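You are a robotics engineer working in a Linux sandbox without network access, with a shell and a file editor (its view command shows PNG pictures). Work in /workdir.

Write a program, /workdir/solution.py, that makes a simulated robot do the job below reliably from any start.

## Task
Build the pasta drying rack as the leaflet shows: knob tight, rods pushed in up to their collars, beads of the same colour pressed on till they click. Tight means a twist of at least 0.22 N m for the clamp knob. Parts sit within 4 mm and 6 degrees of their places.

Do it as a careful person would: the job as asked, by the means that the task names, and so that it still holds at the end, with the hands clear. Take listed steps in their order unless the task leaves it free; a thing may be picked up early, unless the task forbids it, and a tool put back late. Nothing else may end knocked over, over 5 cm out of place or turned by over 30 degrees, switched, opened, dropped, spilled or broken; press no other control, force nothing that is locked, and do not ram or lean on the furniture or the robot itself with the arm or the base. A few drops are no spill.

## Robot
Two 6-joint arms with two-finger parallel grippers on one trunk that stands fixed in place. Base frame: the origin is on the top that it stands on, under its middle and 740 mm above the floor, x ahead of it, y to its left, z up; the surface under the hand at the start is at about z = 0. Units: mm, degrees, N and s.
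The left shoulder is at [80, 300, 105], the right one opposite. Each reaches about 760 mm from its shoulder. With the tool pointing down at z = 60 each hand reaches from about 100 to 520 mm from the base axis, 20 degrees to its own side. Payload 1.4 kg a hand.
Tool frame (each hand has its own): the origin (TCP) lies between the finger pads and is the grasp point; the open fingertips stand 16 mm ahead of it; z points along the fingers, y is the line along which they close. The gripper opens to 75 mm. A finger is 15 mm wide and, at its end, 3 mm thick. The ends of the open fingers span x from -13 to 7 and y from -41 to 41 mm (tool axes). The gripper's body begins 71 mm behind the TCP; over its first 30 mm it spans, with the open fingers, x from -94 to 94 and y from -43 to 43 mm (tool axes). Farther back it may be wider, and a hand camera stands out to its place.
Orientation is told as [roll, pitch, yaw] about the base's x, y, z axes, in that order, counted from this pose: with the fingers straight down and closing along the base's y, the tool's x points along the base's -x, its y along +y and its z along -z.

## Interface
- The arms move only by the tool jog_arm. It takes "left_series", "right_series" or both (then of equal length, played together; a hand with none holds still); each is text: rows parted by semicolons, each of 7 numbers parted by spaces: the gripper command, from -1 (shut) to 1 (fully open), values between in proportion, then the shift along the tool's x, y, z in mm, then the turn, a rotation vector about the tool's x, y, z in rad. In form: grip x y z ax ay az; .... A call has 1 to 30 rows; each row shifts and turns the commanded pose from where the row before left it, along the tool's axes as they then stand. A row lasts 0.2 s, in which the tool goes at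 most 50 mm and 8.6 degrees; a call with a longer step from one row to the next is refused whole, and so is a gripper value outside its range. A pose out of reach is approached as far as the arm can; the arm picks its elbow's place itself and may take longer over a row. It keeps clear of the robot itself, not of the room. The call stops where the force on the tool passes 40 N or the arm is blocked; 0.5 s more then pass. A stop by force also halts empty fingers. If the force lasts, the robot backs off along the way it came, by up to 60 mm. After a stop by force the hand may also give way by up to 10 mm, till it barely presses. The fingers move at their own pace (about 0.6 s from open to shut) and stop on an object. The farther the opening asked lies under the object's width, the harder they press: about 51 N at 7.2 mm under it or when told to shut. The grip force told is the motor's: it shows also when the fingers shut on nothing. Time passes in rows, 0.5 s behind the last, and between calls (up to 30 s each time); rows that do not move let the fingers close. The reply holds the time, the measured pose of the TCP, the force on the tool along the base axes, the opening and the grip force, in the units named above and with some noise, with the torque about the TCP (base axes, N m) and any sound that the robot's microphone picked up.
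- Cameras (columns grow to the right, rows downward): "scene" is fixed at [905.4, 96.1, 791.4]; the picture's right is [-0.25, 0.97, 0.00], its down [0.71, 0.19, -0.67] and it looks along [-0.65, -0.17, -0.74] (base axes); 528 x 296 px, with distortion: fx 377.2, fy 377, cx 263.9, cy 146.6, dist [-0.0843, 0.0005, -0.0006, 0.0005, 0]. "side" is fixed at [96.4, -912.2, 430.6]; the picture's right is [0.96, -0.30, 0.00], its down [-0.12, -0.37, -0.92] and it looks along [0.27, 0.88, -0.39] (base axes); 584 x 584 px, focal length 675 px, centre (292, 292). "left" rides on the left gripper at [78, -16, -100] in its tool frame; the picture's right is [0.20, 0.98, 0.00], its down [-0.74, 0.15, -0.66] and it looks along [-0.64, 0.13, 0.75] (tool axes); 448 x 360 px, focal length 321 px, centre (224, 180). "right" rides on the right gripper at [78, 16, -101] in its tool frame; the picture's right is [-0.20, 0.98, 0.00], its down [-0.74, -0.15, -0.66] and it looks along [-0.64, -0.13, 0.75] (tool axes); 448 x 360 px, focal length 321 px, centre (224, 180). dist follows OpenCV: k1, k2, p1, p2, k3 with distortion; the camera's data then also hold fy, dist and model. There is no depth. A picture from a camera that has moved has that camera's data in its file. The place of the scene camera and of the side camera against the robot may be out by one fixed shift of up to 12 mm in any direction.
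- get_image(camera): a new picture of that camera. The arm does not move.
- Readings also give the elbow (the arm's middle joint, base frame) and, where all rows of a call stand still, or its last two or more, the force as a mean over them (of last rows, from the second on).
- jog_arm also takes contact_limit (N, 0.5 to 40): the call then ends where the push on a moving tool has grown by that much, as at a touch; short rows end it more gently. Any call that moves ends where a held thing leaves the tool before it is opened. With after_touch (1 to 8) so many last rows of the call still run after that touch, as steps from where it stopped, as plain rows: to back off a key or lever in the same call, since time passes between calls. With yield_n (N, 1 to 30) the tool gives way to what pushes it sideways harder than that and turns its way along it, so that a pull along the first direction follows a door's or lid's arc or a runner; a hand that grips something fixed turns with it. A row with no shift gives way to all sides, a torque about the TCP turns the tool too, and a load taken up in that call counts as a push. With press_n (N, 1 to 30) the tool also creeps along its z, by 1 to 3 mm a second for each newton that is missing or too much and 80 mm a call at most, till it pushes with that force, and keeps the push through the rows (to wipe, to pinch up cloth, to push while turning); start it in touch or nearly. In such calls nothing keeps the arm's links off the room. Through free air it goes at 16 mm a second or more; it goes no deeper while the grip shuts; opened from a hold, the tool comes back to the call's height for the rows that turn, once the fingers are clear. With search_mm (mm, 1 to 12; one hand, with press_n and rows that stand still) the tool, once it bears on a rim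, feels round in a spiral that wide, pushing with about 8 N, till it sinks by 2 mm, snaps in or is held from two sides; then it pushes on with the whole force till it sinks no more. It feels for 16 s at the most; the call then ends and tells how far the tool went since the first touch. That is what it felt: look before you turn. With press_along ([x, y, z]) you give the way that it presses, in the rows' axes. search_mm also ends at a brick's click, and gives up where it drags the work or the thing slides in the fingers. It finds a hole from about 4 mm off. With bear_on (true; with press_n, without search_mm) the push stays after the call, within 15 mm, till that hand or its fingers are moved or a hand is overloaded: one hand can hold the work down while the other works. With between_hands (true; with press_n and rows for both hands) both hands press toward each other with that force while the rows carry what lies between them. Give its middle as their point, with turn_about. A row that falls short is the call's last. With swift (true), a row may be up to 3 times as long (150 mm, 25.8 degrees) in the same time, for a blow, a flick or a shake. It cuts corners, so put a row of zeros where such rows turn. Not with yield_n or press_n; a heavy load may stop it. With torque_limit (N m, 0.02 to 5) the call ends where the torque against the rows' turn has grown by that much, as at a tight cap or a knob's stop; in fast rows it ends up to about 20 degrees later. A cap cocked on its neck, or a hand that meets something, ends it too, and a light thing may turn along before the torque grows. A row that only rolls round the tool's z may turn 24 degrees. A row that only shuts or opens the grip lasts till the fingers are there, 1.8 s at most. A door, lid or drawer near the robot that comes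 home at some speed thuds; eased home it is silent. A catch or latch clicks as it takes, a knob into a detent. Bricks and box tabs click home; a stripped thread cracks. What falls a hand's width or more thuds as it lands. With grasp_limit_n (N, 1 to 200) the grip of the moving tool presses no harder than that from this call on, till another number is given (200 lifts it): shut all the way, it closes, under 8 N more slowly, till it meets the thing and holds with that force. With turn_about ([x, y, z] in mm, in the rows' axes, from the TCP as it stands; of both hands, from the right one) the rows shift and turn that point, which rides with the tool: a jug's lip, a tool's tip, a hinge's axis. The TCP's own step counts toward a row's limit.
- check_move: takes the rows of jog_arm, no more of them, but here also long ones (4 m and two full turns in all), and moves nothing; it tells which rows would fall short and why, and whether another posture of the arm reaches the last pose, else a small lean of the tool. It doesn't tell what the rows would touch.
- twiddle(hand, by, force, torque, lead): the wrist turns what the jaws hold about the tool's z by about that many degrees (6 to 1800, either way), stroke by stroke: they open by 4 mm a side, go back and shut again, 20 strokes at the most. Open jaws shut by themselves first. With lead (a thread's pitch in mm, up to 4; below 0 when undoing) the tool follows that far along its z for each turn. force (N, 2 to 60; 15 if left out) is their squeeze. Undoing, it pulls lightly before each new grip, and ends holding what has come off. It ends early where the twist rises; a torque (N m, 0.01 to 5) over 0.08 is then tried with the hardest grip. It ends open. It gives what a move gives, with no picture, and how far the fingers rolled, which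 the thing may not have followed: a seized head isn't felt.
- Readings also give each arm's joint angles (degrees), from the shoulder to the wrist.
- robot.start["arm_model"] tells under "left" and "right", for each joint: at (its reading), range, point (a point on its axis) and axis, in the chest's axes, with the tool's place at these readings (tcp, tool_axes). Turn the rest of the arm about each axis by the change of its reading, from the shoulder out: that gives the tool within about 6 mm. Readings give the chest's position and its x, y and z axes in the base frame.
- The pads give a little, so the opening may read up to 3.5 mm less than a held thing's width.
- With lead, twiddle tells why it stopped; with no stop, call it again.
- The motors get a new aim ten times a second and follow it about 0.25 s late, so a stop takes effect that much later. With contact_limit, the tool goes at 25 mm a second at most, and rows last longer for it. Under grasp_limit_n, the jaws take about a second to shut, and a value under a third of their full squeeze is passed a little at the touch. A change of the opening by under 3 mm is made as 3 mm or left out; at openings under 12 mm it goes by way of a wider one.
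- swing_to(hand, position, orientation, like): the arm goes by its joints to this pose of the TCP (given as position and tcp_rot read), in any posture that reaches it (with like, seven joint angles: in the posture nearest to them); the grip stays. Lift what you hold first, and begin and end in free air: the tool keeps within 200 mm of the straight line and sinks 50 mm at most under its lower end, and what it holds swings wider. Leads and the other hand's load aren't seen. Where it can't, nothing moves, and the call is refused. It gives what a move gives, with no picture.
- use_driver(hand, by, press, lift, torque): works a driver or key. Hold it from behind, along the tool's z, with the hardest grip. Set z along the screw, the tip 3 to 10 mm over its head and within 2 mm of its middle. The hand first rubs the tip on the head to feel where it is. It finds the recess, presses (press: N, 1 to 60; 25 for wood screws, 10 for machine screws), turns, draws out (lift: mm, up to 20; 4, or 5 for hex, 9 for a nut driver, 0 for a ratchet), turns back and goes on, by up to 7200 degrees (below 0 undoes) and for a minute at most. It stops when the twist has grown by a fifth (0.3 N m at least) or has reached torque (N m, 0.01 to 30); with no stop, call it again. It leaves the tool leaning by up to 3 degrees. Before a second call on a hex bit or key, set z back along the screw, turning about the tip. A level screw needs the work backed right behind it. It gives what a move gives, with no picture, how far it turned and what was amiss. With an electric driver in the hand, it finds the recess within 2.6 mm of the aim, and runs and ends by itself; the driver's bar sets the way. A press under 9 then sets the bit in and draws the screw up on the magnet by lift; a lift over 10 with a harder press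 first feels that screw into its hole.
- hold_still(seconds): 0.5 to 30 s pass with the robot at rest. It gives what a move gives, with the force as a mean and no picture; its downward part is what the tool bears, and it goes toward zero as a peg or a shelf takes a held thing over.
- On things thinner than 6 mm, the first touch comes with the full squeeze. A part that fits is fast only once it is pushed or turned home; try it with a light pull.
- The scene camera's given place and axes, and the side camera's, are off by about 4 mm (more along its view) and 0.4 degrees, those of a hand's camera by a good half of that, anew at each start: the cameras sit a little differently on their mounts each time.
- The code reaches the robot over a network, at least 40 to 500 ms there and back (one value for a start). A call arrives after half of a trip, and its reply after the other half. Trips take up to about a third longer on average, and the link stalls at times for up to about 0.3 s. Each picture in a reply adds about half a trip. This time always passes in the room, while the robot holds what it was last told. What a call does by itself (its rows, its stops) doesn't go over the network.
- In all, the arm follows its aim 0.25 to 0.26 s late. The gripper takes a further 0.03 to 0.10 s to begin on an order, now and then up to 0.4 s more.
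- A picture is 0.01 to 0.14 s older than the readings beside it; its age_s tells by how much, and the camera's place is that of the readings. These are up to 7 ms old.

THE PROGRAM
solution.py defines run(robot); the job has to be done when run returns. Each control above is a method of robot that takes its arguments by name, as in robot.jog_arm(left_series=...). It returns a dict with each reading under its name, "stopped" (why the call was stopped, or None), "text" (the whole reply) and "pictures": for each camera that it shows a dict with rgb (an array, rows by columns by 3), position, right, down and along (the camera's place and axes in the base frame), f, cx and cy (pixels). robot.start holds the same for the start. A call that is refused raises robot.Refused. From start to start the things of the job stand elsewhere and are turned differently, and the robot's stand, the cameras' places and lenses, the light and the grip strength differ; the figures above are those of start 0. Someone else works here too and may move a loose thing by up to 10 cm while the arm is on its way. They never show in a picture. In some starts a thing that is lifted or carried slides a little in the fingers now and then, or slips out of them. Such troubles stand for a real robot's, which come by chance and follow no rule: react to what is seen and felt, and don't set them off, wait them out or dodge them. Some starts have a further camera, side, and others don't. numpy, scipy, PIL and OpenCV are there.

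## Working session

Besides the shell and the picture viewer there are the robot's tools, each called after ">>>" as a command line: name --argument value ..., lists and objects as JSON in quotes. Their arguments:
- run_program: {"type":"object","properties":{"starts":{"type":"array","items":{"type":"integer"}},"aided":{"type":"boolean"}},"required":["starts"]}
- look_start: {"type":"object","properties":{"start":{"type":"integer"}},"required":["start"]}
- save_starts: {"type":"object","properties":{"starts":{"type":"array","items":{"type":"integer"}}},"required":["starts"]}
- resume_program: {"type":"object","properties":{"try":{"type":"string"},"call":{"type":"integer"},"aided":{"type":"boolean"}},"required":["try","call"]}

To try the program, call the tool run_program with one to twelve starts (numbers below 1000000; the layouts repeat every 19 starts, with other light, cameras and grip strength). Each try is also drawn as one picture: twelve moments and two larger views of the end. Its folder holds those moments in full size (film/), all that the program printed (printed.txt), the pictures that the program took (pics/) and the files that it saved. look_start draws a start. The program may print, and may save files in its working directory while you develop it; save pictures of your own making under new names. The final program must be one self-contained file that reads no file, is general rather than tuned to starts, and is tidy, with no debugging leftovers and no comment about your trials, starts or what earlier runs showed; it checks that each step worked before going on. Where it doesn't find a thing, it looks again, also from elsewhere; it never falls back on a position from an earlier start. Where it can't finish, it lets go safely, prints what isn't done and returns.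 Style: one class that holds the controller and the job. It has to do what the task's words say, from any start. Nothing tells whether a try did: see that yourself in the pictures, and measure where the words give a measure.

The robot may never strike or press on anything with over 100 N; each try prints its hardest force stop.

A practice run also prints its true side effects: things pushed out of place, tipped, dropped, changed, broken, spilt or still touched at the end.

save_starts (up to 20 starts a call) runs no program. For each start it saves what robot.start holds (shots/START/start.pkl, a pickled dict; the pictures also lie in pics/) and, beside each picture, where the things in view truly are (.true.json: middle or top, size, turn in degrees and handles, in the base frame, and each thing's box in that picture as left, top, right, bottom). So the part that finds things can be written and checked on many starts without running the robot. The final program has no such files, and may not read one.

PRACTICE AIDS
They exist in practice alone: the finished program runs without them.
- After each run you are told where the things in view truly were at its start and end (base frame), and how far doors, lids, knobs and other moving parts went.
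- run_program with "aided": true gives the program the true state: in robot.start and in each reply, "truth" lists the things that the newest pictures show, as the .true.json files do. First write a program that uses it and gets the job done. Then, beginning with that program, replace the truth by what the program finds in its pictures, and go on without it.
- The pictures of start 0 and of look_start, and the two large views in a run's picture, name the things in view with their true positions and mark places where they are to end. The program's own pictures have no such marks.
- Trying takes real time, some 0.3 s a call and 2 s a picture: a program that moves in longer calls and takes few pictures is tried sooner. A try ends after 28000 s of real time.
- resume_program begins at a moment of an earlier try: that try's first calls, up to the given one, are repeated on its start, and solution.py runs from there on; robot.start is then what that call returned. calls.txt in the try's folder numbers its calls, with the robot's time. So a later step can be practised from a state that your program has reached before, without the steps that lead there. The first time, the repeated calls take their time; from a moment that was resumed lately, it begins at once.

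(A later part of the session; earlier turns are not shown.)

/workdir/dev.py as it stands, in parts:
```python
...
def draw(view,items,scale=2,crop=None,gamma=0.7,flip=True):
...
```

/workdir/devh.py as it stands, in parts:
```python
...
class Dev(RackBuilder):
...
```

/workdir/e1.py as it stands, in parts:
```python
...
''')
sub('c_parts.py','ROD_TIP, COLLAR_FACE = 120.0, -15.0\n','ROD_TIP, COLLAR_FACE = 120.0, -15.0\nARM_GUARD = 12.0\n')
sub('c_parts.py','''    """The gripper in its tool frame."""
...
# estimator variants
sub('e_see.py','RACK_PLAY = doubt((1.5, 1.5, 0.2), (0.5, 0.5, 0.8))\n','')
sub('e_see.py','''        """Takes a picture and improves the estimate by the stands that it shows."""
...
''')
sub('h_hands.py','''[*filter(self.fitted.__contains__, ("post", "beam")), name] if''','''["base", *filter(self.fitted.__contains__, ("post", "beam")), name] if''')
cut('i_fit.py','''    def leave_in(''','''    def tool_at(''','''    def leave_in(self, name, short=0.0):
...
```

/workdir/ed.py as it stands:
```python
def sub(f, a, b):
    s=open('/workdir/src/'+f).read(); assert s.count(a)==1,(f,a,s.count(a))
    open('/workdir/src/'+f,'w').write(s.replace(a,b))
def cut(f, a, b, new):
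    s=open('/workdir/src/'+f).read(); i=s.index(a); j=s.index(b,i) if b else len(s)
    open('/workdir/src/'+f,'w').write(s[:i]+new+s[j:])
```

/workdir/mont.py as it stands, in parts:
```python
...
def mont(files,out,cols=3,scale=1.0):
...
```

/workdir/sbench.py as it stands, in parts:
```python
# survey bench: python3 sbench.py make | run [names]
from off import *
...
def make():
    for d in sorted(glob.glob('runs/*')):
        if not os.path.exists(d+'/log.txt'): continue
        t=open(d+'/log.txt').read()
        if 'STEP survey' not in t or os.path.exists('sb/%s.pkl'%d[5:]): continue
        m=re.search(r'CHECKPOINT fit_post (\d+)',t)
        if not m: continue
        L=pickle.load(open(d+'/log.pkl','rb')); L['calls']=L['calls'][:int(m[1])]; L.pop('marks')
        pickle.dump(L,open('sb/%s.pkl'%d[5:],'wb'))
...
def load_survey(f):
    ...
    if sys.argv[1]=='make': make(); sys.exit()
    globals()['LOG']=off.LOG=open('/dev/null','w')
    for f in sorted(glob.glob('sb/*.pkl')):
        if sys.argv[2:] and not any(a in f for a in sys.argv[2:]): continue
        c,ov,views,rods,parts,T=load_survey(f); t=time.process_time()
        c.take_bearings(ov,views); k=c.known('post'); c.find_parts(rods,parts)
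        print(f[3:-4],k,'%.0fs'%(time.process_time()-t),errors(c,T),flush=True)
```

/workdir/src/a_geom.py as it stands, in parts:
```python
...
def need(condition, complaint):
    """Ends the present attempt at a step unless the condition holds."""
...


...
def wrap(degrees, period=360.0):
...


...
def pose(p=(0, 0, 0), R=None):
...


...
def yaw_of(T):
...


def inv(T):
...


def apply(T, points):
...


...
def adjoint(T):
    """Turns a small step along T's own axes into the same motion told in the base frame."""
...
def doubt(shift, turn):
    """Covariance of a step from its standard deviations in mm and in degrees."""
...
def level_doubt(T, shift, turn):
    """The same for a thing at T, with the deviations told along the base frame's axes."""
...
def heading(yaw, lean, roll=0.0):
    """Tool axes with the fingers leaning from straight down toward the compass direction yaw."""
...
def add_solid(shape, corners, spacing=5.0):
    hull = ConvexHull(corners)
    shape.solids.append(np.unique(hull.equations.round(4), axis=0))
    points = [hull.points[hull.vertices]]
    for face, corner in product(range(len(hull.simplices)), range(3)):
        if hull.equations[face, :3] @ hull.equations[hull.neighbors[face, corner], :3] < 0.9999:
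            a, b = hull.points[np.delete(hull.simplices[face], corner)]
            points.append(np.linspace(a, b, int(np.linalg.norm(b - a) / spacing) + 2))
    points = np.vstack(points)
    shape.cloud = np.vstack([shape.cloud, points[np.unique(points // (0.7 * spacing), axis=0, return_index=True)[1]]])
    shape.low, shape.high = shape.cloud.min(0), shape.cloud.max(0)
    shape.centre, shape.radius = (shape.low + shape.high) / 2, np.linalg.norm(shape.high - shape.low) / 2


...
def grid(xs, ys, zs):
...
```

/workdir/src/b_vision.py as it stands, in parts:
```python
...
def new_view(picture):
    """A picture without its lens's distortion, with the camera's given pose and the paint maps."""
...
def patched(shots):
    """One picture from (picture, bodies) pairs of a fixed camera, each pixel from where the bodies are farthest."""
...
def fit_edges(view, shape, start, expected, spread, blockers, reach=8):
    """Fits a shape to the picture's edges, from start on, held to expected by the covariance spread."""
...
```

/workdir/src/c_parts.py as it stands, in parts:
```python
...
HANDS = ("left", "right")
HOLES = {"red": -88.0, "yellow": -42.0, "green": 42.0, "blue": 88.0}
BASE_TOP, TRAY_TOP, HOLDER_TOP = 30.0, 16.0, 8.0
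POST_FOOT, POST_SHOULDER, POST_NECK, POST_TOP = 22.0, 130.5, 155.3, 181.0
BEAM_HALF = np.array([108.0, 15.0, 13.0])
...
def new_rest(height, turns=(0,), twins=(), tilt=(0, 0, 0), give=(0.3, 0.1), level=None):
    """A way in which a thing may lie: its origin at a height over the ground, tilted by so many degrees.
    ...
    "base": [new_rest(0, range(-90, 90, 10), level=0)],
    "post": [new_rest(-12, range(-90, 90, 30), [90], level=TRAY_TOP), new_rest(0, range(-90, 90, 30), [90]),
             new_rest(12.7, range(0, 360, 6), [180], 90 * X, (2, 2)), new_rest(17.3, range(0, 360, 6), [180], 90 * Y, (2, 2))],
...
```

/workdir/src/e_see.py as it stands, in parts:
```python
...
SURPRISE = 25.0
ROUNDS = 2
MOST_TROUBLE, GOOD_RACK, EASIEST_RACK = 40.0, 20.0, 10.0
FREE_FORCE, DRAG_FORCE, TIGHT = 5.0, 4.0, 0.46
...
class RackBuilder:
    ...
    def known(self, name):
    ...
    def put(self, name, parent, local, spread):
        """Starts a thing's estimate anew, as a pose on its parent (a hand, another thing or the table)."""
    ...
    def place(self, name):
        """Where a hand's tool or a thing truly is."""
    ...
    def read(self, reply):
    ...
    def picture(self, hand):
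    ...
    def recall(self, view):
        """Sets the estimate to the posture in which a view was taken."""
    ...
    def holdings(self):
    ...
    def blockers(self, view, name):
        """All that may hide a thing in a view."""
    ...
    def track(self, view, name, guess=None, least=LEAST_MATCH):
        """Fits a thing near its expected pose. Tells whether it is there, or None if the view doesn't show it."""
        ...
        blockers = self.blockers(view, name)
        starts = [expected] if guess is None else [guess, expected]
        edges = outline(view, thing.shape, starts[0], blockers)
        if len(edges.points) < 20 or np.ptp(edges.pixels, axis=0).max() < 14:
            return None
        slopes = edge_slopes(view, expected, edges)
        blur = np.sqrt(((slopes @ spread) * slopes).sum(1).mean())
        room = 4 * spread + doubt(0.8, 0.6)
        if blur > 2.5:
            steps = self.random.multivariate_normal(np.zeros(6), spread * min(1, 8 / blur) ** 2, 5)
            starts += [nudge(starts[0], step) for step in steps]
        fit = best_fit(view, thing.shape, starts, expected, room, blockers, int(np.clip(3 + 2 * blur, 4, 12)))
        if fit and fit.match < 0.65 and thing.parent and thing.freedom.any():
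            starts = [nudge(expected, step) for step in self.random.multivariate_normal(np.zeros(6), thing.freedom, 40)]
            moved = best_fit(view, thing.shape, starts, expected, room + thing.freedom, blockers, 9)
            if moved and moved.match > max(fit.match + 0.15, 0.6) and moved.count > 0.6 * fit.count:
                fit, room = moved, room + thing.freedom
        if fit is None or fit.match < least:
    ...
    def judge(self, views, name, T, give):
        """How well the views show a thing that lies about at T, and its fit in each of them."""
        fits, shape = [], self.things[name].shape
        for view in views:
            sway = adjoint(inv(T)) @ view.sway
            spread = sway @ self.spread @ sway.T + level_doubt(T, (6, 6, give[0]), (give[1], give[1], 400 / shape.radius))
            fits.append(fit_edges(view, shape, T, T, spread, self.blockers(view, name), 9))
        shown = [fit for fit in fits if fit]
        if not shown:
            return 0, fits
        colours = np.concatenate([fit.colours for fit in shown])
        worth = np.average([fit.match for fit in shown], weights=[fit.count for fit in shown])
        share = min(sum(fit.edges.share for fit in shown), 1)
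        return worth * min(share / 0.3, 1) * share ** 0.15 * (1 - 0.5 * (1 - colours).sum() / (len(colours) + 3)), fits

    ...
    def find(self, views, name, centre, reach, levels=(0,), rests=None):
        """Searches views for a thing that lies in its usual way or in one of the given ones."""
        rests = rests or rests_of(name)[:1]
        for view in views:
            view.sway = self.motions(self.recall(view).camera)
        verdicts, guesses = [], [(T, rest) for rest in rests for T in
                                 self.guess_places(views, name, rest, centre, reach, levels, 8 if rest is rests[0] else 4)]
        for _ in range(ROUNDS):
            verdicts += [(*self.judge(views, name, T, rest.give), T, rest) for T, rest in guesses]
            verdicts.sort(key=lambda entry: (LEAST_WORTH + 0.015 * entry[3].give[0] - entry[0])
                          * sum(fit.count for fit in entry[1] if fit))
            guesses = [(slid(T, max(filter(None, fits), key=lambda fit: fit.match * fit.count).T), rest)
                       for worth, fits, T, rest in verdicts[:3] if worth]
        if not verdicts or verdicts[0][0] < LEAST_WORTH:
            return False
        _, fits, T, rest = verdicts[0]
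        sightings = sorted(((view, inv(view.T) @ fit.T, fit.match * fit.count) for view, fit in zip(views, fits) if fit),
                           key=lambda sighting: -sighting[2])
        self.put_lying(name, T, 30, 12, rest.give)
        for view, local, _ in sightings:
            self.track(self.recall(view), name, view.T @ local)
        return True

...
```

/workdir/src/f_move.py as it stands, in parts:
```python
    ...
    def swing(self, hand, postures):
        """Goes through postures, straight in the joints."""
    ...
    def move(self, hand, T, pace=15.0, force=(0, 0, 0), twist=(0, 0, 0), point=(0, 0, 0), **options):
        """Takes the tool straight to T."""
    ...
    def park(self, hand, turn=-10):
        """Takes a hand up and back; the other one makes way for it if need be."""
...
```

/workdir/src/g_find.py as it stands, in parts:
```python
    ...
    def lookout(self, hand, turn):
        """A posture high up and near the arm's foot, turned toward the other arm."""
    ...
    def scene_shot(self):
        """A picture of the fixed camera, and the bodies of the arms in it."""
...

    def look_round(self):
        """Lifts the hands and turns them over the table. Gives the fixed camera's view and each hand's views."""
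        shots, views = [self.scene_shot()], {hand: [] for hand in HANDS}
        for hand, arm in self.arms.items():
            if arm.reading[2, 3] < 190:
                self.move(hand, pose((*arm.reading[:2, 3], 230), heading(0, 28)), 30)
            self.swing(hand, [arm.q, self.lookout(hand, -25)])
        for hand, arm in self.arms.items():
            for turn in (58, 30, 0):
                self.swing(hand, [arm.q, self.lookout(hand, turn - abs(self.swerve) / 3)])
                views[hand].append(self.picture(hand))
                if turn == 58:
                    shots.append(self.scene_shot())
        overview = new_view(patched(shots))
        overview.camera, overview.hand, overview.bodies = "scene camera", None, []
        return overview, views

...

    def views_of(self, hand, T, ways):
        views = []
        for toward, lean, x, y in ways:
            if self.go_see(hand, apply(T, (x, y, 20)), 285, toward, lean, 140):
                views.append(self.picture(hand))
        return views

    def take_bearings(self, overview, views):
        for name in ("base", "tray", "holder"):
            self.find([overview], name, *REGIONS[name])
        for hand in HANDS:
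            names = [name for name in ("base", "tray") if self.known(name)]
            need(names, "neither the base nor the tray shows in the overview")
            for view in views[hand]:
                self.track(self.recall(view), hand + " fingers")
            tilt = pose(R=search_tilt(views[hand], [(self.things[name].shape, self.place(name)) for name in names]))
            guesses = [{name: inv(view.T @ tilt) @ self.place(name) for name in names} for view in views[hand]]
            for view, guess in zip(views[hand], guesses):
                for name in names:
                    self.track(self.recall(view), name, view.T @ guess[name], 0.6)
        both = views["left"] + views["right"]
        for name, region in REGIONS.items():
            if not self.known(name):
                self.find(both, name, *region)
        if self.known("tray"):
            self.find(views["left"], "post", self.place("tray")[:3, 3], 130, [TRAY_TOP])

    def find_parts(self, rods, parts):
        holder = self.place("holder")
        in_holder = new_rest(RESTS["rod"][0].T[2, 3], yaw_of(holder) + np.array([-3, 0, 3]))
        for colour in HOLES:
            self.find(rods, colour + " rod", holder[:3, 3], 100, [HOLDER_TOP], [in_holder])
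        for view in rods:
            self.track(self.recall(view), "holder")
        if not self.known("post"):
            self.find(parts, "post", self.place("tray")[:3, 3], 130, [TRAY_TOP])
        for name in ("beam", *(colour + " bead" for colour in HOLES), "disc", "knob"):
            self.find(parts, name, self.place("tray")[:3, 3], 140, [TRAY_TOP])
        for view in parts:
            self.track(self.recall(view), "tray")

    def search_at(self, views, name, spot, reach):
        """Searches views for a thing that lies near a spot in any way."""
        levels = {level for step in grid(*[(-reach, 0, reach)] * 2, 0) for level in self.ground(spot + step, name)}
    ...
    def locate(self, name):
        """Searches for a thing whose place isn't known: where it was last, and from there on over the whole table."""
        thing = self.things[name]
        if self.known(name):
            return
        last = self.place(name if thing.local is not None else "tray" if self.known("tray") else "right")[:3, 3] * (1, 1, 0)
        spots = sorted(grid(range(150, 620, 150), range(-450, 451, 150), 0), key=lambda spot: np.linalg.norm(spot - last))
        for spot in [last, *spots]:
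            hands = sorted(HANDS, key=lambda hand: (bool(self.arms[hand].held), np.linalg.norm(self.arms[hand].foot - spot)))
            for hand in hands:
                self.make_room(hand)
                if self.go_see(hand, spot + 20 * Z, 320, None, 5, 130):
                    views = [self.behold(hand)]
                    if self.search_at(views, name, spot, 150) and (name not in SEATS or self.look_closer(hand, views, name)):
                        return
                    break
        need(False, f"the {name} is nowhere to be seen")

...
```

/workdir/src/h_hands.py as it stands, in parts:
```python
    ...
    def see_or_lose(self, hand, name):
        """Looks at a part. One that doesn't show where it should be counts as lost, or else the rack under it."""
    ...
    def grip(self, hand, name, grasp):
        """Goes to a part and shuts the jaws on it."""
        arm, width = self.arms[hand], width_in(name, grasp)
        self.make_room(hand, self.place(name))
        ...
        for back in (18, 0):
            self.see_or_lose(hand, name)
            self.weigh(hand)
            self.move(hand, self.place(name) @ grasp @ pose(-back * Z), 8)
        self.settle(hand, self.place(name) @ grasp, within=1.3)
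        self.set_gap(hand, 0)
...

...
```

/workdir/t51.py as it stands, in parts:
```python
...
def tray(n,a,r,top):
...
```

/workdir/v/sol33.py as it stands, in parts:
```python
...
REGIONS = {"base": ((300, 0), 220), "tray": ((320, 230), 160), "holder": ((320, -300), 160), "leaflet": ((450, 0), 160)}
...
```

View /workdir/v/a.png

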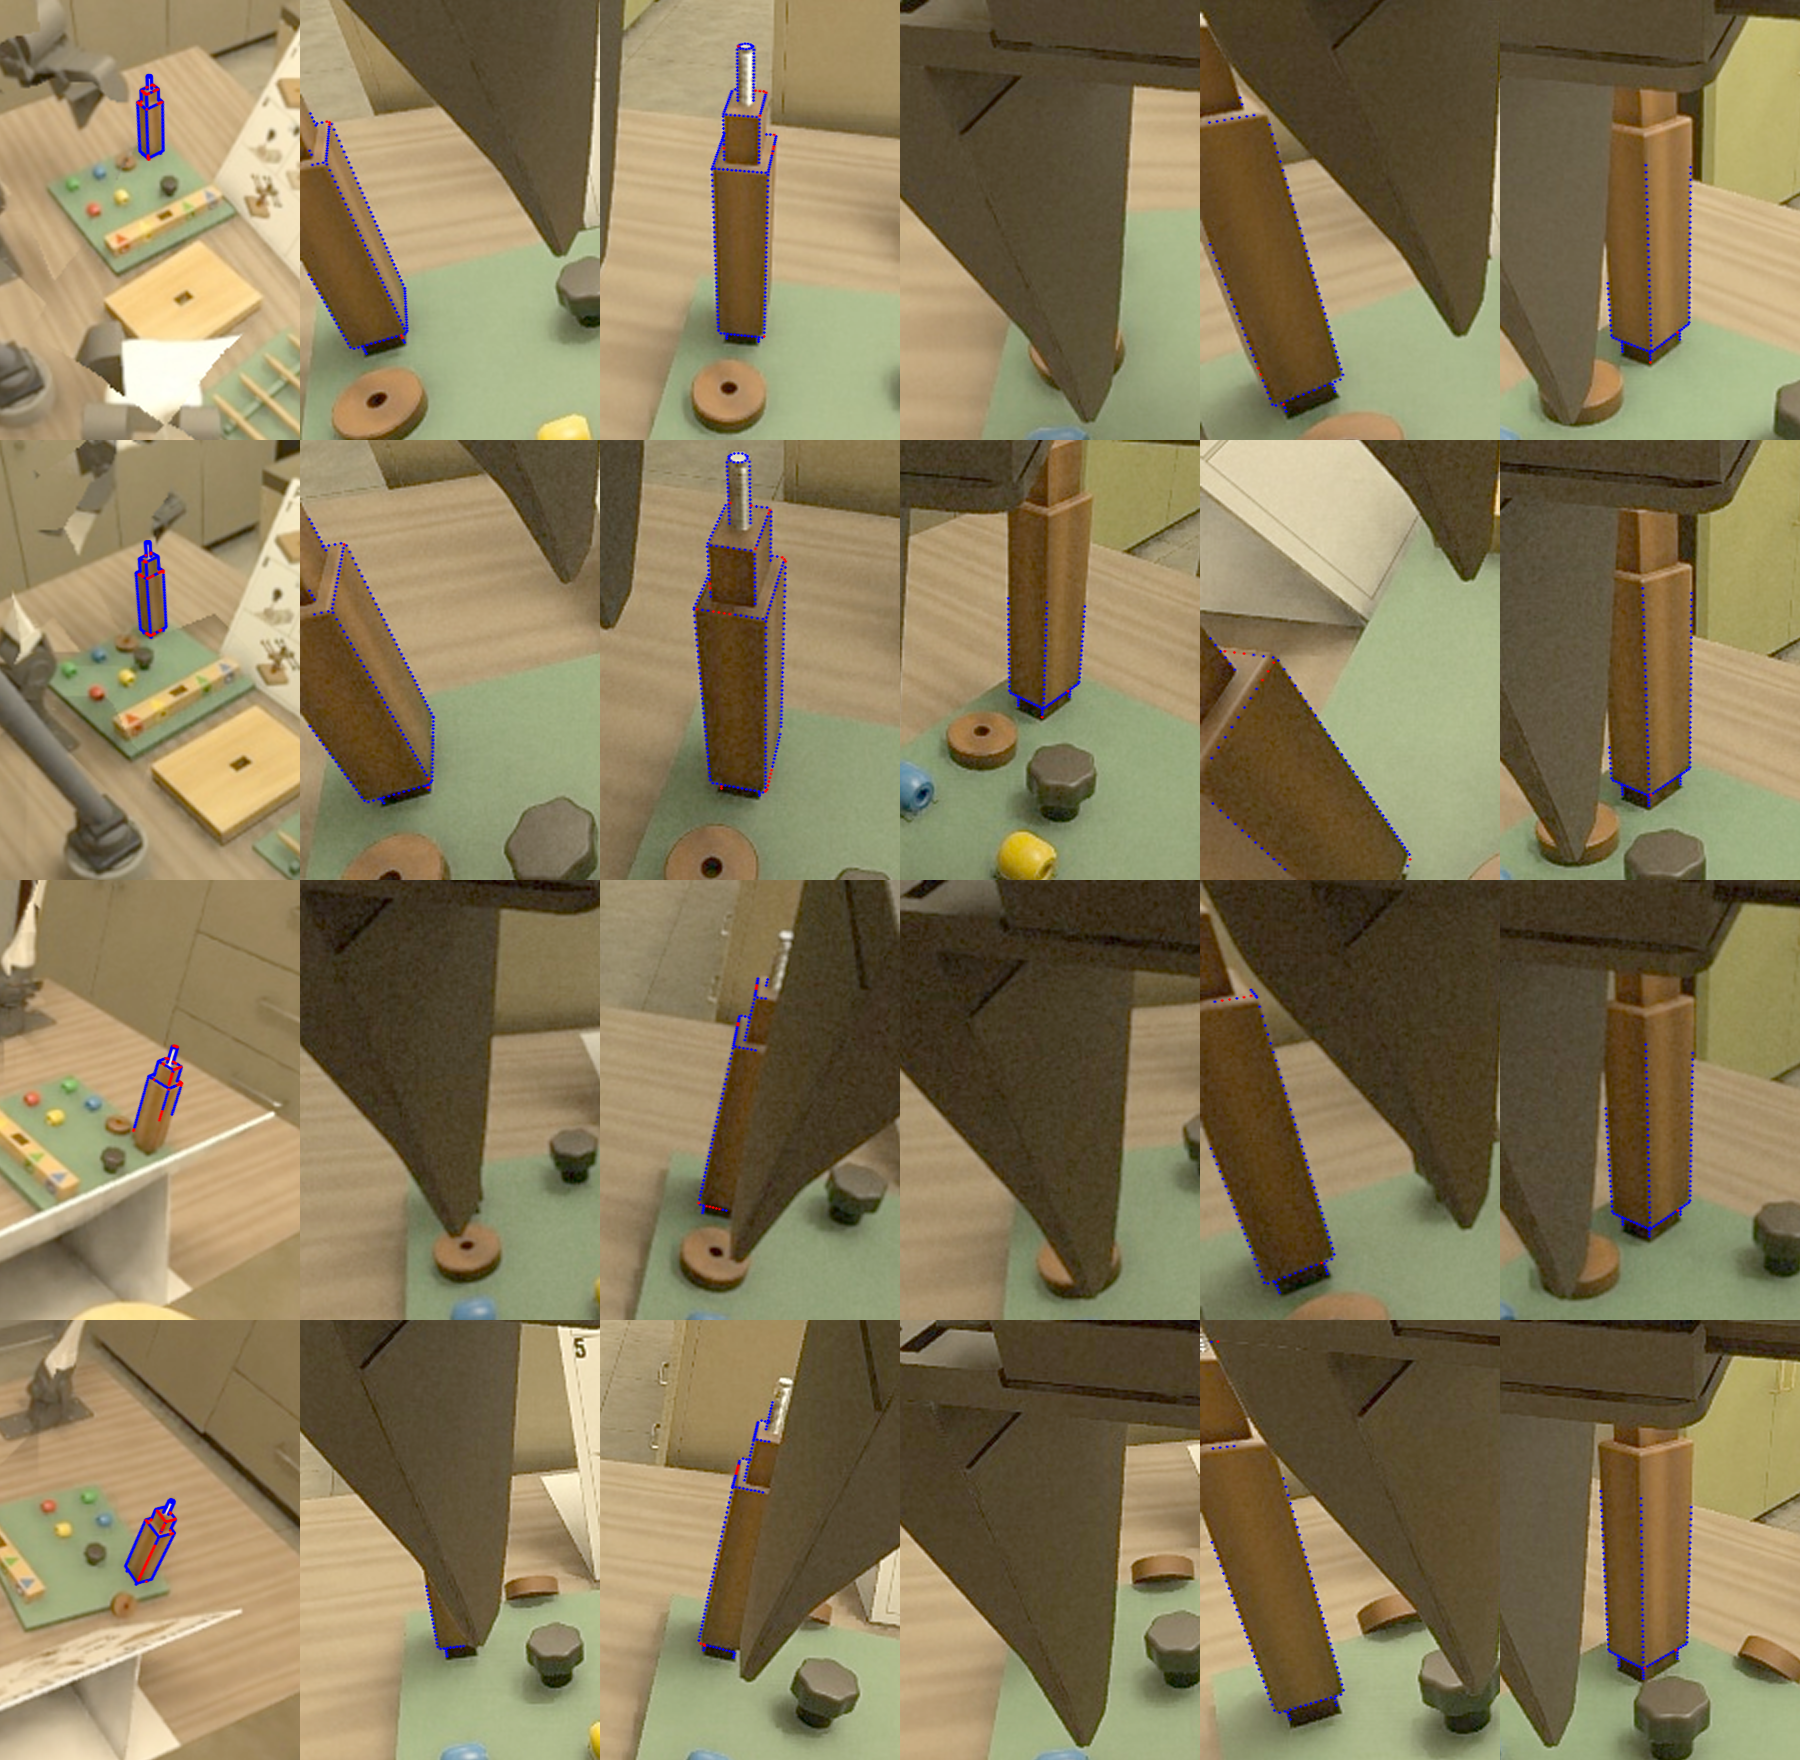

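```bash
cd /workdir && (python3 t41.py 0 > /tmp/a0 & python3 t41.py 1 > /tmp/a1; wait); cat /tmp/a0 /tmp/a1
```

```text
start5   0.57(2) 0.81(2) 0.81(2) | 0.70(1) 0.70(1) 0.70(1) | 0.70(1) 0.70(1) 0.70(1) | 0.52(4) 0.65(0) 0.79(0) | 0.68(0) 0.79(0) 0.79(0) 
start29  0.59(2) 0.84(2) 0.84(1) | 0.57(1) 0.57(1) 0.74(1) | 0.80(1) 0.80(1) 0.80(1) | 0.46(2) 0.58(1) 0.58(1) | 0.80(0) 0.80(0) 0.80(0) 
start47  0.46(5) 0.54(4) 0.54(5) | 0.46(6) 0.56(2) 0.56(2) | 0.80(1) 0.80(1) 0.80(1) | 0.80(1) 0.80(1) 0.80(1) | 0.80(1) 0.80(1) 0.80(1) 
start28  0.64(3) 0.73(2) 0.73(2) | 0.55(3) 0.62(2) 0.62(2) | 0.61(3) 0.61(3) 0.61(3) | 0.52(4) 0.54(4) 0.59(4) | 0.78(2) 0.78(2) 0.78(2) 
start41  0.80(1) 0.81(1) 0.81(1) | 0.63(1) 0.73(1) 0.77(1) | 0.63(1) 0.77(1) 0.77(1) | 0.58(1) 0.83(1) 0.83(1) | 0.71(2) 0.82(1) 0.82(1) 
start25  0.85(1) 0.85(1) 0.85(1) | 0.82(0) 0.82(0) 0.82(0) | 0.82(0) 0.82(0) 0.82(0) | 0.46(3) 0.50(1) 0.77(1) | 0.76(1) 0.76(1) 0.76(1) 
start30  0.40( ) 0.40( ) 0.40( ) | 0.62(3) 0.67(2) 0.67(1) | 0.67(2) 0.67(2) 0.67(2) | 0.43( ) 0.45( ) 0.46(4) | 0.68(0) 0.79(0) 0.79(0) 
start39  0.38( ) 0.38( ) 0.38( ) | 0.60(8) 0.69(12) 0.69(12) | 0.67(6) 0.67(7) 0.68(7) | 0.48(3) 0.54(1) 0.78(1) | 0.78(1) 0.78(1) 0.78(1) 
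start60  0.80(1) 0.80(1) 0.80(1) | 0.76(1) 0.76(1) 0.76(1) | 0.77(1) 0.77(1) 0.77(1) | 0.51(1) 0.69(2) 0.82(2) | 0.69(2) 0.82(2) 0.82(2) 
start20  0.36( ) 0.37( ) 0.37( ) | 0.57(8) 0.60(8) 0.61(8) | 0.75(0) 0.75(0) 0.75(0) | 0.42( ) 0.57(1) 0.77(1) | 0.75(1) 0.77(1) 0.77(1) 
start38  0.39( ) 0.42( ) 0.49(2) | 0.71(5) 0.72(5) 0.72(5) | 0.69(4) 0.70(5) 0.70(5) | 0.51(4) 0.60(4) 0.60(4) | 0.76(1) 0.76(1) 0.76(1) 
start24  0.69(2) 0.71(2) 0.83(2) | 0.64(2) 0.78(1) 0.78(1) | 0.78(1) 0.78(1) 0.78(1) | 0.60(4) 0.60(4) 0.60(4) | 0.82(0) 0.82(1) 0.82(1) 
start33  0.39( ) 0.44( ) 0.44( ) | 0.70(3) 0.70(3) 0.70(3) | 0.70(3) 0.70(3) 0.70(2) | 0.80(1) 0.80(1) 0.80(1) | 0.79(1) 0.80(1) 0.80(1) 
start21  0.69(1) 0.69(1) 0.70(1) | 0.58(2) 0.58(2) 0.58(2) | 0.58(2) 0.58(2) 0.58(2) | 0.45( ) 0.65(1) 0.78(1) | 0.77(1) 0.77(1) 0.77(1) 
start26  0.84(1) 0.85(2) 0.85(2) | 0.73(0) 0.75(2) 0.75(2) | 0.75(1) 0.75(1) 0.75(1) | 0.46(3) 0.58(2) 0.58(2) | 0.64(1) 0.72(1) 0.77(1) 
start35  0.75(1) 0.75(1) 0.78(1) | 0.74(2) 0.74(2) 0.76(1) | 0.76(1) 0.77(0) 0.77(0) | 0.79(2) 0.82(1) 0.82(1) | 0.82(1) 0.82(1) 0.82(1) 
start57  0.37( ) 0.41( ) 0.41( ) | 0.65(2) 0.73(2) 0.74(1) | 0.75(2) 0.75(2) 0.75(2) | 0.50(5) 0.78(0) 0.78(0) | 0.78(0) 0.78(0) 0.78(0) 
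```

```bash
cd /workdir && python3 - <<'E'
from ed import *
sub('e_see.py','ROUNDS = 2\n','')
sub('e_see.py','range(ROUNDS)','range(3)')
sub('e_see.py','''        """Searches views for a thing that lies in its usual way or in one of the given ones."""''','''        """Searches views for a thing that lies in its usual way or in one of the given ones; the best guesses are refitted."""''')
cut('g_find.py','    def look_round','    def views_of','''    def overview(self, shots):
        view = new_view(patched(shots))
        view.camera, view.hand, view.bodies = "scene camera", None, []
        return view

    def look_round(self):
        """Lifts the hands and turns them over the table. Gives the fixed camera's view and each hand's views."""
        shots, views = [self.scene_shot()], {hand: [] for hand in HANDS}
        for hand, arm in self.arms.items():
            if arm.reading[2, 3] < 190:
                self.move(hand, pose((*arm.reading[:2, 3], 230), heading(0, 28)), 30)
            self.swing(hand, [arm.q, self.lookout(hand, -25)])
        for hand, arm in self.arms.items():
            for turn in (58, 30, 0):
                self.swing(hand, [arm.q, self.lookout(hand, turn - abs(self.swerve) / 3)])
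                views[hand].append(self.picture(hand))
                if turn == 58:
                    shots.append(self.scene_shot())
        return self.overview(shots), views

    def survey(self):
        """Finds the trays, the leaflet and the parts, and learns the arms' errors on the way."""
        overview, views = self.look_round()
        self.take_bearings(overview, views)
        self.locate("tray")
        self.find_post([overview, *views["left"]])
        self.locate("holder")
        self.locate("base")
        rods = self.views_of("right", self.place("holder"), ((None, 5, 0, 0), (50, 15, 0, 0), (-35, 15, 0, 0)))
        parts = self.views_of("left", self.place("tray"), ((None, 5, -30, 0), (-50, 15, 0, -40), (20, 15, 40, 0)))
        self.find_parts(rods, parts)

''')
sub('g_find.py','''        if self.known("tray"):
            self.find(views["left"], "post", self.place("tray")[:3, 3], 130, [TRAY_TOP])
''','''
    def find_post(self, views):
        """Searches the tray's pocket and then the whole tray. Till the post is found, the hands keep clear of the pocket."""
        if not self.known("post"):
            self.put("post", "tray", pose(TRAY_POCKET), doubt(0, 0))
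            self.things["post"].lost = True
            if not self.find(views, "post", self.place("post")[:3, 3], 6, [TRAY_TOP]):
                self.find(views, "post", self.place("tray")[:3, 3], 130, [TRAY_TOP])
''')
sub('g_find.py','''        if not self.known("post"):
            self.find(parts, "post", self.place("tray")[:3, 3], 130, [TRAY_TOP])
        for name in ("beam",''','''        self.find_post(parts)
        for name in ("beam",''')
sub('g_find.py','''        for view in parts:
            self.track(self.recall(view), "tray")
''','''        for view, name in product(parts, filter(self.known, ("tray", "post"))):
            self.track(self.recall(view), name)
''')
sub('g_find.py','''        spots = sorted(grid(range(150, 620''','''        if name == "base" and self.fitted:
            for hand in set(HANDS) - set(self.holdings().values()):
                self.park(hand)
            if self.search_at([self.overview([self.scene_shot()])], name, last, 130):
                return
        spots = sorted(grid(range(150, 620''')
sub('c_parts.py','''POST_FOOT, POST_SHOULDER''','''TRAY_POCKET = (80.0, 85.0, 4.0)
POST_FOOT, POST_SHOULDER''')
s=open('sbench.py').read().replace("c.take_bearings(ov,views); k=","c.take_bearings(ov,views); c.find_post([ov]+views['left']); k=")
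s=s.replace("sorted(glob.glob('sb/*.pkl')):\n        if sys","sorted(glob.glob('sb/*.pkl'))[int(os.environ.get('P',0))::int(os.environ.get('N',1))]:\n        if sys")
open('sbench.py','w').write(s)
E
(P=0 N=2 python3 sbench.py run > /tmp/a0 & P=1 N=2 python3 sbench.py run > /tmp/a1; wait); cat /tmp/a0 /tmp/a1 | sed 's/  */ /g; s/\[ /[/g' | python3 -c "
import sys,re
for l in sys.stdin:
    p=l.split(' | '); o=[p[0]]
    for q in p[1:]:
        m=re.search(r'\[(.*)\] (.*)',q)
        if not m or max(abs(int(x)) for x in m[1].split())>4 or (abs(float(m[2]))>4 and 'rod' not in q and 'bead' not in q): o.append(q.strip())
    print(' | '.join(o))"
```

```text
030_start5 True 35s base [1 1 0] 0
031_start29 True 31s base [0 -1 0] -1
031_start47 True 31s base [-2 1 0] -0 | knob [-203 45 0] 0
033_start28 True 30s base [-2 0 0] -0 | knob MISSING
033_start41 True 30s base [0 1 0] -0
035_start25 True 29s base [2 0 0] -0 | leaflet [7 -2 0] 0
035_start30 True 31s base [-2 -1 0] 0
035_start39 True 30s base [2 1 0] 0 | post [9 -4 0] 67 | leaflet [5 2 0] -0
035_start60 True 29s base [-1 0 0] -0 | post [0 1 0] -67 | tray [0 19 0] -0
031_start20 True 34s base [1 1 0] -0
031_start38 True 30s base [0 0 0] -0 | post [-2 4 0] 11
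033_start24 True 32s base [0 0 0] 0
033_start33 True 30s base [-2 2 0] 0 | disc [-16 3 0] -0
035_start21 True 30s base [0 -1 0] 1
035_start26 True 30s base [0 -1 0] -0
035_start35 True 31s base [0 2 0] -0
035_start57 True 31s base [-1 -1 0] -0
```

```bash
cd /workdir && python3 - <<'E'
from ed import *
sub('g_find.py','''        self.locate("tray")
        self.find_post([overview, *views["left"]])
        self.locate("holder")
        self.locate("base")
''','''        self.locate("tray")
        self.put("post", "tray", pose(TRAY_POCKET), doubt(0, 0))
        self.things["post"].lost = True  # the hands keep clear of the pocket till the post is found
        self.locate("holder")
        self.locate("base")
''')
cut('g_find.py','    def find_post','    def find_parts','')
sub('g_find.py','''        self.find_post(parts)
''','''        if not self.find([*parts, *afar], "post", self.place("post")[:3, 3], 6, [TRAY_TOP]):
            self.find([*parts, *afar], "post", self.place("tray")[:3, 3], 130, [TRAY_TOP])
''')
sub('g_find.py','def find_parts(self, rods, parts):','def find_parts(self, rods, parts, afar):')
sub('g_find.py','self.find_parts(rods, parts)','self.find_parts(rods, parts, views["left"])')
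sub('g_find.py','''        for view, name in product(parts, filter(self.known, ("tray", "post"))):
            self.track(self.recall(view), name)
''','''        for view in parts:
            self.track(self.recall(view), "tray")
''')
s=open('sbench.py').read().replace("c.find_post([ov]+views['left']); k=c.known('post'); c.find_parts(rods,parts)","c.put('post','tray',pose(TRAY_POCKET),doubt(0,0)); c.things['post'].lost=True; k=''; c.find_parts(rods,parts,views['left'])")
s=s.replace("globals()['LOG']=off.LOG=open('/dev/null','w')","off.LOG=sys.stdout if os.environ.get('V') else open('/dev/null','w')")
open('sbench.py','w').write(s)
E
V=1 python3 sbench.py run start60 | grep -v -E "rod|bead|fingers" | cut -c1-200;  V=1 python3 sbench.py run start47 | grep -E "knob" | cut -c1-200; grep -E "tray|find knob" runs/035_start60/log.txt | head -20 | cut -c1-200
```

```text
#2 t13 PIC left
#4 t15 PIC left
#5 t17 PIC left
#6 t21 PIC right
#8 t23 PIC right
#9 t25 PIC right
#10 t37 PIC right
#11 t42 PIC right
#12 t47 PIC right
#13 t51 PIC left
#14 t58 PIC left
#15 t67 PIC left
    base         True m0.84 n301 d[-1.2  4.2 -3.3] [ 0.1  0.5 -1.3] -> [216.5   1.8  -0. ] y-1.4 t0.0
   find base True 1.0s [(0.83, [215, -1, 0], 10, 0), (0.83, [215, -1, 0], 0, 0), (0.83, [215, -1, 0], -10, 0), (0.83, [214, 3, 0], -1, 0)]
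    tray         True m0.60 n176 d[ 2.2 24.1 -0.1] [-0.2  0.3 -0.3] -> [240.6 260.4  -0. ] y0.6 t0.0
   find tray True 0.4s [(0.61, [240, 241, 0], 0, 0), (0.61, [239, 241, 0], 1, 0), (0.61, [239, 239, 0], 0, 0), (0.61, [238, 238, 0], 1, 0)]
    holder       True m0.58 n433 d[ 1.   0.9 -4.8] [-0.2 -0.  -0.1] -> [ 251.1 -234.1   -0. ] y0.1 t0.0
   find holder True 0.7s [(0.57, [252, -234, 0], 0, 0), (0.57, [251, -234, 0], 0, 0), (0.57, [246, -233, 0], 1, 0), (0.55, [243, -239, 0], 7, 0)]
    base         True m0.67 n243 d[  1.2 -12.1   6.8] [-1.8 -0.5  0.1] -> [221.6   3.3   0. ] y-1.5 t0.0
    tray         True m0.62 n40 d[ 2.2 -0.1  0.1] [-0.  -0.1 -1. ] -> [246.6 264.5   0. ] y-0.2 t0.0
    base         True m0.77 n108 d[-0.3 -1.1 -2.1] [ 0.2  0.1 -0.3] -> [221.7   1.8   0. ] y-1.4 t0.0
    tray         False m0.33 n57 d[-1.3  0.7  0.2] [0.1 0.1 0.3] -> [246.3 263.1   0. ] y-0.2 t0.0
    tray         False m0.25 n64 d[-2.8 -3.4  0.6] [-0.1  0.2  0.1] -> [246.3 263.1   0. ] y-0.2 t0.0
    base         True m0.82 n243 d[4.  5.3 5.9] [ 1.1  0.  -1.7] -> [222.9   1.4   0. ] y-1.3 t0.0
    tray         False m0.57 n116 d[-1.9  3.4 -0.2] [-0.5  0.3  0.4] -> [247.4 262.6   0. ] y-0.1 t0.0
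    base         True m0.85 n128 d[-1.1 -0.5 -1.7] [-0.2  0.1 -0. ] -> [221.9   1.2   0. ] y-1.5 t0.0
    tray         False m0.40 n31 d[ 2.7 -0.2  0. ] [-0.  -0.1 -0.1] -> [246.9 262.4   0. ] y-0.3 t0.0
    leaflet      True m0.88 n39 d[-0.1  0.   0.2] [ 0.1 -0.   0.1] -> [371.8   6.7  -0. ] y0.2 t0.0
    leaflet      True m0.85 n37 d[-1.2  1.2  0.1] [-0.1  0.  -0.7] -> [371.1   7.3   0. ] y-0.2 t0.0
    leaflet      True m0.78 n35 d[-0.5 -0.9  0. ] [0.1 0.  0.4] -> [371.   7.   0.] y-0.0 t0.0
    leaflet      True m0.83 n32 d[-1.   2.2 -0. ] [-0.1  0.  -0.3] -> [370.7   7.7  -0. ] y-0.1 t0.0
   find leaflet True 2.3s [(0.83, [372, 7, 0], 0, 0), (0.83, [372, 7, 0], 0, 0), (0.83, [372, 6, 0], 0, 0), (0.83, [372, 6, 0], 0, 0)]
    post         False m0.41 n302 d[ 2.4 -5.5 -0.4] [-0.2  0.4  0.1] -> [332.3 337.    4. ] y-94.0 t0.0
    post         True m0.61 n159 d[-0.8  1.  -0.7] [-0.2  0.3 -4.3] -> [333.1 337.2   4. ] y-98.3 t0.0
    post         True m0.68 n123 d[ 1.3 -1.8  0.2] [-0.4  0.3  1.8] -> [332.3 336.9   4. ] y-97.4 t0.0
    post         True m0.65 n90 d[-0.1  2.4 -1.3] [-0.2  0.   0.2] -> [332.7 337.2   4. ] y-97.3 t0.0
    post         True m0.47 n57 d[ 4.7 -3.5  0.8] [-0.1 -0.1  0.1] -> [329.8 334.7   4. ] y-97.1 t0.0
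   find post True 1.6s [(0.52, [332, 337, 4], -94, 0), (0.43, [331, 338, 4], -83, 0), (0.42, [330, 339, 4], 26, 0), (0.42, [330, 339, 4], 26, 0)]
    beam         True m0.82 n338 d[ 4.1  0.7 -1.2] [-0.3  0.8 -0.1] -> [246.3 166.7  28.9] y0.1 t0.0
    beam         True m0.81 n179 d[-1.5 -1.6  1.3] [-0.2  0.1 -0.4] -> [245.9 166.4  28.9] y-0.1 t0.1
    beam         True m0.84 n157 d[-0.4 -0.2 -0.2] [ 0.   0.4 -0.2] -> [246.  166.3  28.9] y-0.2 t0.1
   find beam True 8.2s [(0.74, [246, 167, 29], 0, 0), (0.74, [246, 167, 29], 0, 0), (0.74, [246, 167, 29], 0, 0), (0.74, [246, 167, 29], 0, 0)]
    disc         True m0.81 n93 d[-0.  -0.6  0.4] [ 0.2 -0.2  0. ] -> [269.3 329.2  16. ] y-0.0 t0.0
    disc         True m0.58 n61 d[ 1.4  2.  -0. ] [ 0. -0. -0.] -> [270.3 330.8  15.9] y-0.0 t0.0
    disc         True m0.90 n30 d[-0.3 -0.8 -0.5] [ 0. -0.  0.] -> [270.4 330.5  15.8] y-0.0 t0.0
   find disc True 0.7s [(0.74, [269, 330, 16], 0, 0), (0.74, [269, 330, 16], 0, 0), (0.74, [269, 330, 16], 0, 0), (0.74, [268, 328, 16], 0, 0)]
    knob         True m0.73 n85 d[-0.2 -0.2  0.2] [-0.  -0.1  0. ] -> [258.9 270.1  16. ] y0.0 t0.0
    knob         True m0.69 n87 d[ 0.2 -0.4 -0. ] [-0.1 -0.   0. ] -> [259.  269.9  16. ] y0.0 t0.0
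    knob         True m0.62 n74 d[ 0.8  0.9 -0.4] [-0.  0.  0.] -> [259.6 270.5  15.9] y0.0 t0.0
   find knob True 0.8s [(0.68, [260, 272, 16], 0, 0), (0.68, [260, 268, 16], 0, 0), (0.68, [259, 270, 16], 0, 0), (0.68, [259, 270, 16], 0, 0)]
    tray         False m0.30 n136 d[ 1.3 -0.2 -0.4] [-0.1  0.3 -0.1] -> [244.5 264.4  -0. ] y-0.0 t0.0
    tray         False m0.27 n67 d[ 0.5 -0.2  0. ] [-0.1  0.   0. ] -> [246.  264.2  -0.1] y-0.1 t0.0
   find knob False 0.6s [(0.39, [350, 283, 16], 0, 0), (0.39, [350, 283, 16], 0, 0), (0.39, [347, 284, 16], 0, 0), (0.38, [350, 283, 16], 0, 0)]
031_start47  28s base [-1  1  0] -0 | post [0 3 0] 0 | beam [-1  2  0] 0 | disc [-1  1  0] -0 | red rod [-1  0  0] 0 | yellow rod [-1  0  0] 0 | green rod [-2 -1  0] 0 | blue rod [-1  0  0] 0 | knob M
    tray         True m0.68 n183 d[ 0.  -4.8 -2.8] [-0.2  0.1 -2.8] -> [240.9 243.   -0. ] y0.2 t0.0
   find tray True 1.0s [(0.65, [241, 248, 0], 3, 0), (0.56, [232, 223, 0], -5, 0), (0.53, [241, 248, 0], -5, 0), (0.52, [241, 205, 0], 3, 0)]
    tray         False m0.54 n46 d[2.  3.6 0.3] [ 0.2  0.  -0.7] -> [244.4 242.9  -0. ] y0.1 t0.0
    tray         False m0.48 n71 d[ 1.   4.3 -0.3] [-0.   0.2 -0.3] -> [244.2 240.9  -0. ] y0.1 t0.0
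    tray         False m0.57 n63 d[-1.   4.3  0.2] [ 0.2  0.3 -0.6] -> [244.2 240.9  -0. ] y0.1 t0.0
    tray         True m0.84 n125 d[-0.4  3.2 -1.1] [-0.1  0.2  0. ] -> [246.  242.5  -0. ] y-0.0 t0.0
   find knob True 2.0s [(0.71, [260, 272, 16], 0, 0), (0.71, [256, 272, 16], 0, 0), (0.71, [256, 268, 16], 0, 0), (0.2, [180, 112, 16], 0, 0)]
    tray         True m0.74 n44 d[-0.7  0.2 -2.9] [-0.2  0.3  0.2] -> [245.5 246.1  -0.3] y-0.1 t0.1
   find knob True 7.2s [(0.66, [309, 199, 32], 60, 90), (0.64, [315, 195, 25], 90, 70), (0.5, [331, 211, 32], 180, 90), (0.5, [313, 227, 25], -60, 70)]
   find knob True 1.0s [(0.58, [308, 196, 32], 60, 90), (0.48, [336, 212, 25], 180, 70), (0.43, [332, 224, 25], -150, 70), (0.43, [308, 200, 25], 60, 70)]
    tray         True m0.79 n25 d[-2.3  0.   0.1] [ 0.1  0.3 -0.2] -> [243.9 245.9  -0. ] y-0.0 t0.2
```

```bash
cd /workdir && python3 - <<'E'
from ed import *
sub('e_see.py','        if blur > 2.5:\n','        if blur > 2.5 and guess is None:\n')
sub('e_see.py','''        fits, shape = [], self.things[name].shape
        for view in views:
            sway = adjoint(inv(T)) @ view.sway
            spread = sway @ self.spread @ sway.T + level_doubt(T, (6, 6, give[0]), (give[1], give[1], 400 / shape.radius))
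''','''        fits, shape = [], self.things[name].shape
        turn = 800 / np.linalg.norm(np.ptp(apply(T, shape.cloud)[:, :2], axis=0))
        for view in views:
            sway = adjoint(inv(T)) @ view.sway
            spread = sway @ self.spread @ sway.T + level_doubt(T, (6, 6, give[0]), (give[1], give[1], turn))
''')
sub('c_parts.py','''new_rest(-12, range(-90, 90, 30), [90], level=TRAY_TOP), new_rest(0, range(-90, 90, 30), [90]),''','''new_rest(-12, (0, 45, 90, 135), (45, 90, 135), level=TRAY_TOP), new_rest(0, (0, 45, 90, 135), (45, 90, 135)),''')
sub('g_find.py','''        for view in rods:
            self.track(self.recall(view), "holder")
''','''        self.confirm(rods, "holder")
''')
sub('g_find.py','''        for view in parts:
            self.track(self.recall(view), "tray")
''','''        self.confirm(parts, "tray")

    def confirm(self, views, name):
        """Improves a stand's estimate by near views, and searches them anew if most of them disagree with it."""
        seen = [self.track(self.recall(view), name) for view in views]
        if seen.count(False) > seen.count(True):
            self.find(views, name, self.place(name)[:3, 3], 50)
''')
sub('h_hands.py','''            self.see_or_lose(hand, name)
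            need(False, f"the jaws missed the {name}")''','''            self.see_or_lose(hand, name)
            self.things[name].lost = name not in self.fitted
            need(False, f"the jaws missed the {name}")''')
E
cat > t41.py <<'E'
from sbench import *
import off,copy
off.LOG=open('/dev/null','w')
for f in sorted(glob.glob('sb/*.pkl'))[int(sys.argv[1])::2]:
    c,ov,views,rods,parts,T=load_survey(f)
    c.take_bearings(ov,views)
    o=[]
    for V,hint in ((views['left'],0),([ov]+views['left'],0),(parts,0),(parts+views['left'],0),([ov]+parts+views['left'],0),(parts+views['left'],1)):
        d=copy.deepcopy({k:v for k,v in c.__dict__.items() if k!='robot'}); e=Dev.__new__(Dev); e.__dict__.update(d); e.robot=c.robot
        e.things['post'].local=None; t=time.process_time()
        r=e.find(V,'post',apply(e.place('tray'),(80*hint,85*hint,0)),6 if hint else 130,[TRAY_TOP])
        o.append('%.2f%s %.0fs'%(max(e.worths)[0] if e.worths else 0,'(%.0f,%.0f)'%(np.linalg.norm((e.place('post')-T['post'])[:2,3]),wrap(yaw_of(e.place('post'))-yaw_of(T['post']),180)) if r else '(   )',time.process_time()-t))
    print(f[7:-4].ljust(8),(c.place('tray')-T['tray'])[:2,3].round(),' | '.join(o),flush=True)
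E
(python3 t41.py 0 > /tmp/a0 & python3 t41.py 1 > /tmp/a1; wait); cat /tmp/a0 /tmp/a1
```

```text
start5   [-0.  2.] 0.48(20,-4) 1s | 0.71(3,0) 2s | 0.78(1,-1) 1s | 0.84(2,-1) 2s | 0.74(2,-0) 3s | 0.84(2,-1) 1s
start29  [ 4. -0.] 0.83(4,1) 1s | 0.73(4,1) 2s | 0.80(2,-1) 1s | 0.84(4,0) 2s | 0.72(4,0) 3s | 0.84(4,0) 1s
start47  [-0.  1.] 0.84(2,0) 1s | 0.80(2,1) 2s | 0.80(1,-1) 1s | 0.85(1,0) 2s | 0.82(1,0) 3s | 0.85(1,0) 2s
start28  [ 2. -2.] 0.74(2,0) 1s | 0.62(3,0) 2s | 0.75(2,-1) 1s | 0.77(2,-0) 2s | 0.67(3,-0) 3s | 0.77(2,-0) 2s
start41  [ 3. -0.] 0.81(1,1) 1s | 0.77(2,1) 2s | 0.56(10,85) 1s | 0.83(1,0) 3s | 0.80(2,0) 3s | 0.83(1,0) 2s
start25  [-0.  2.] 0.85(2,2) 1s | 0.82(1,2) 2s | 0.77(1,0) 1s | 0.85(0,1) 2s | 0.82(2,1) 3s | 0.85(0,1) 2s
start30  [0. 0.] 0.40(   ) 1s | 0.68(5,47) 2s | 0.49(12,-57) 1s | 0.53(6,19) 2s | 0.72(2,-0) 3s | 0.81(1,-0) 2s
start39  [-2. -1.] 0.38(   ) 1s | 0.69(6,4) 2s | 0.55(2,-1) 1s | 0.40(   ) 2s | 0.77(5,0) 3s | 0.82(2,-1) 1s
start60  [ 2. 17.] 0.80(1,1) 1s | 0.76(2,1) 2s | 0.83(2,-1) 2s | 0.82(1,1) 3s | 0.79(2,1) 3s | 0.54(5,84) 2s
start20  [ 2. -3.] 0.37(   ) 1s | 0.70(6,9) 1s | 0.44(   ) 1s | 0.47(6,-1) 2s | 0.60(5,8) 2s | 0.79(3,-1) 1s
start38  [-1. -0.] 0.48(9,87) 1s | 0.71(1,4) 2s | 0.77(1,-0) 1s | 0.79(1,-0) 2s | 0.74(1,-1) 3s | 0.79(1,-0) 2s
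start24  [-1.  2.] 0.83(3,-0) 1s | 0.78(3,1) 2s | 0.83(2,-1) 1s | 0.86(2,-1) 2s | 0.81(2,-0) 3s | 0.86(2,-1) 2s
start33  [-3.  1.] 0.44(   ) 1s | 0.72(5,7) 2s | 0.81(3,-1) 1s | 0.84(3,-1) 2s | 0.77(3,1) 3s | 0.84(3,-1) 2s
start21  [-1. -2.] 0.56(2,-0) 1s | 0.41(   ) 2s | 0.79(1,-1) 1s | 0.80(1,-1) 2s | 0.47(1,-1) 3s | 0.81(1,-1) 1s
start26  [ 1. -1.] 0.85(2,1) 1s | 0.78(2,1) 2s | 0.50(5,74) 1s | 0.84(2,1) 3s | 0.77(1,1) 3s | 0.84(2,1) 2s
start35  [4. 2.] 0.78(5,-0) 1s | 0.77(4,2) 2s | 0.82(1,-0) 1s | 0.88(4,-0) 2s | 0.73(3,0) 3s | 0.88(4,-0) 2s
start57  [-1.  1.] 0.40(   ) 1s | 0.76(2,3) 2s | 0.79(1,-1) 1s | 0.85(0,-1) 3s | 0.80(0,0) 3s | 0.85(0,-1) 2s
```

```bash
cd /workdir && python3 - <<'E'
from ed import *
cut('g_find.py','''        if not self.find([*parts, *afar], "post"''','''    def confirm''','''        for name in ("beam", *(colour + " bead" for colour in HOLES), "disc", "knob"):
            self.find(parts, name, self.place("tray")[:3, 3], 140, [TRAY_TOP])
        self.confirm(parts, "tray")
        if not self.find([*parts, *afar[1:]], "post", self.place("post")[:3, 3], 6, [TRAY_TOP]):
            self.find([*parts, *afar], "post", self.place("tray")[:3, 3], 130, [TRAY_TOP])

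''')
sub('g_find.py','self.find_parts(rods, parts, views["left"])','self.find_parts(rods, parts, [overview, *views["left"]])')
s=open('sbench.py').read().replace("c.find_parts(rods,parts,views['left'])","c.find_parts(rods,parts,[ov]+views['left'])")
open('sbench.py','w').write(s)
E
cat > t43.py <<'E'
from sbench import *
import off
off.LOG=open('/dev/null','w'); ims=[]
for a in ('035_start60','033_start41'):
    c,ov,views,rods,parts,T=load_survey('sb/%s.pkl'%a)
    for n in ('base','tray','holder'): c.find([ov],n,*REGIONS[n])
    it=[]
    for n in ('base','tray','holder'):
        f=fit_edges(ov,c.things[n].shape,c.place(n),c.place(n),doubt(.1,.1),c.blockers(ov,n),2); it+=[(f.edges.pixels[f.support>.25],(255,0,0)),(f.edges.pixels[f.support<=.25],(0,0,255))]
    ims.append(draw(ov,it,3,None,.8,False))
mont(ims,'v/a.png',1)
E
python3 t43.py
```

```text
(no output)
```

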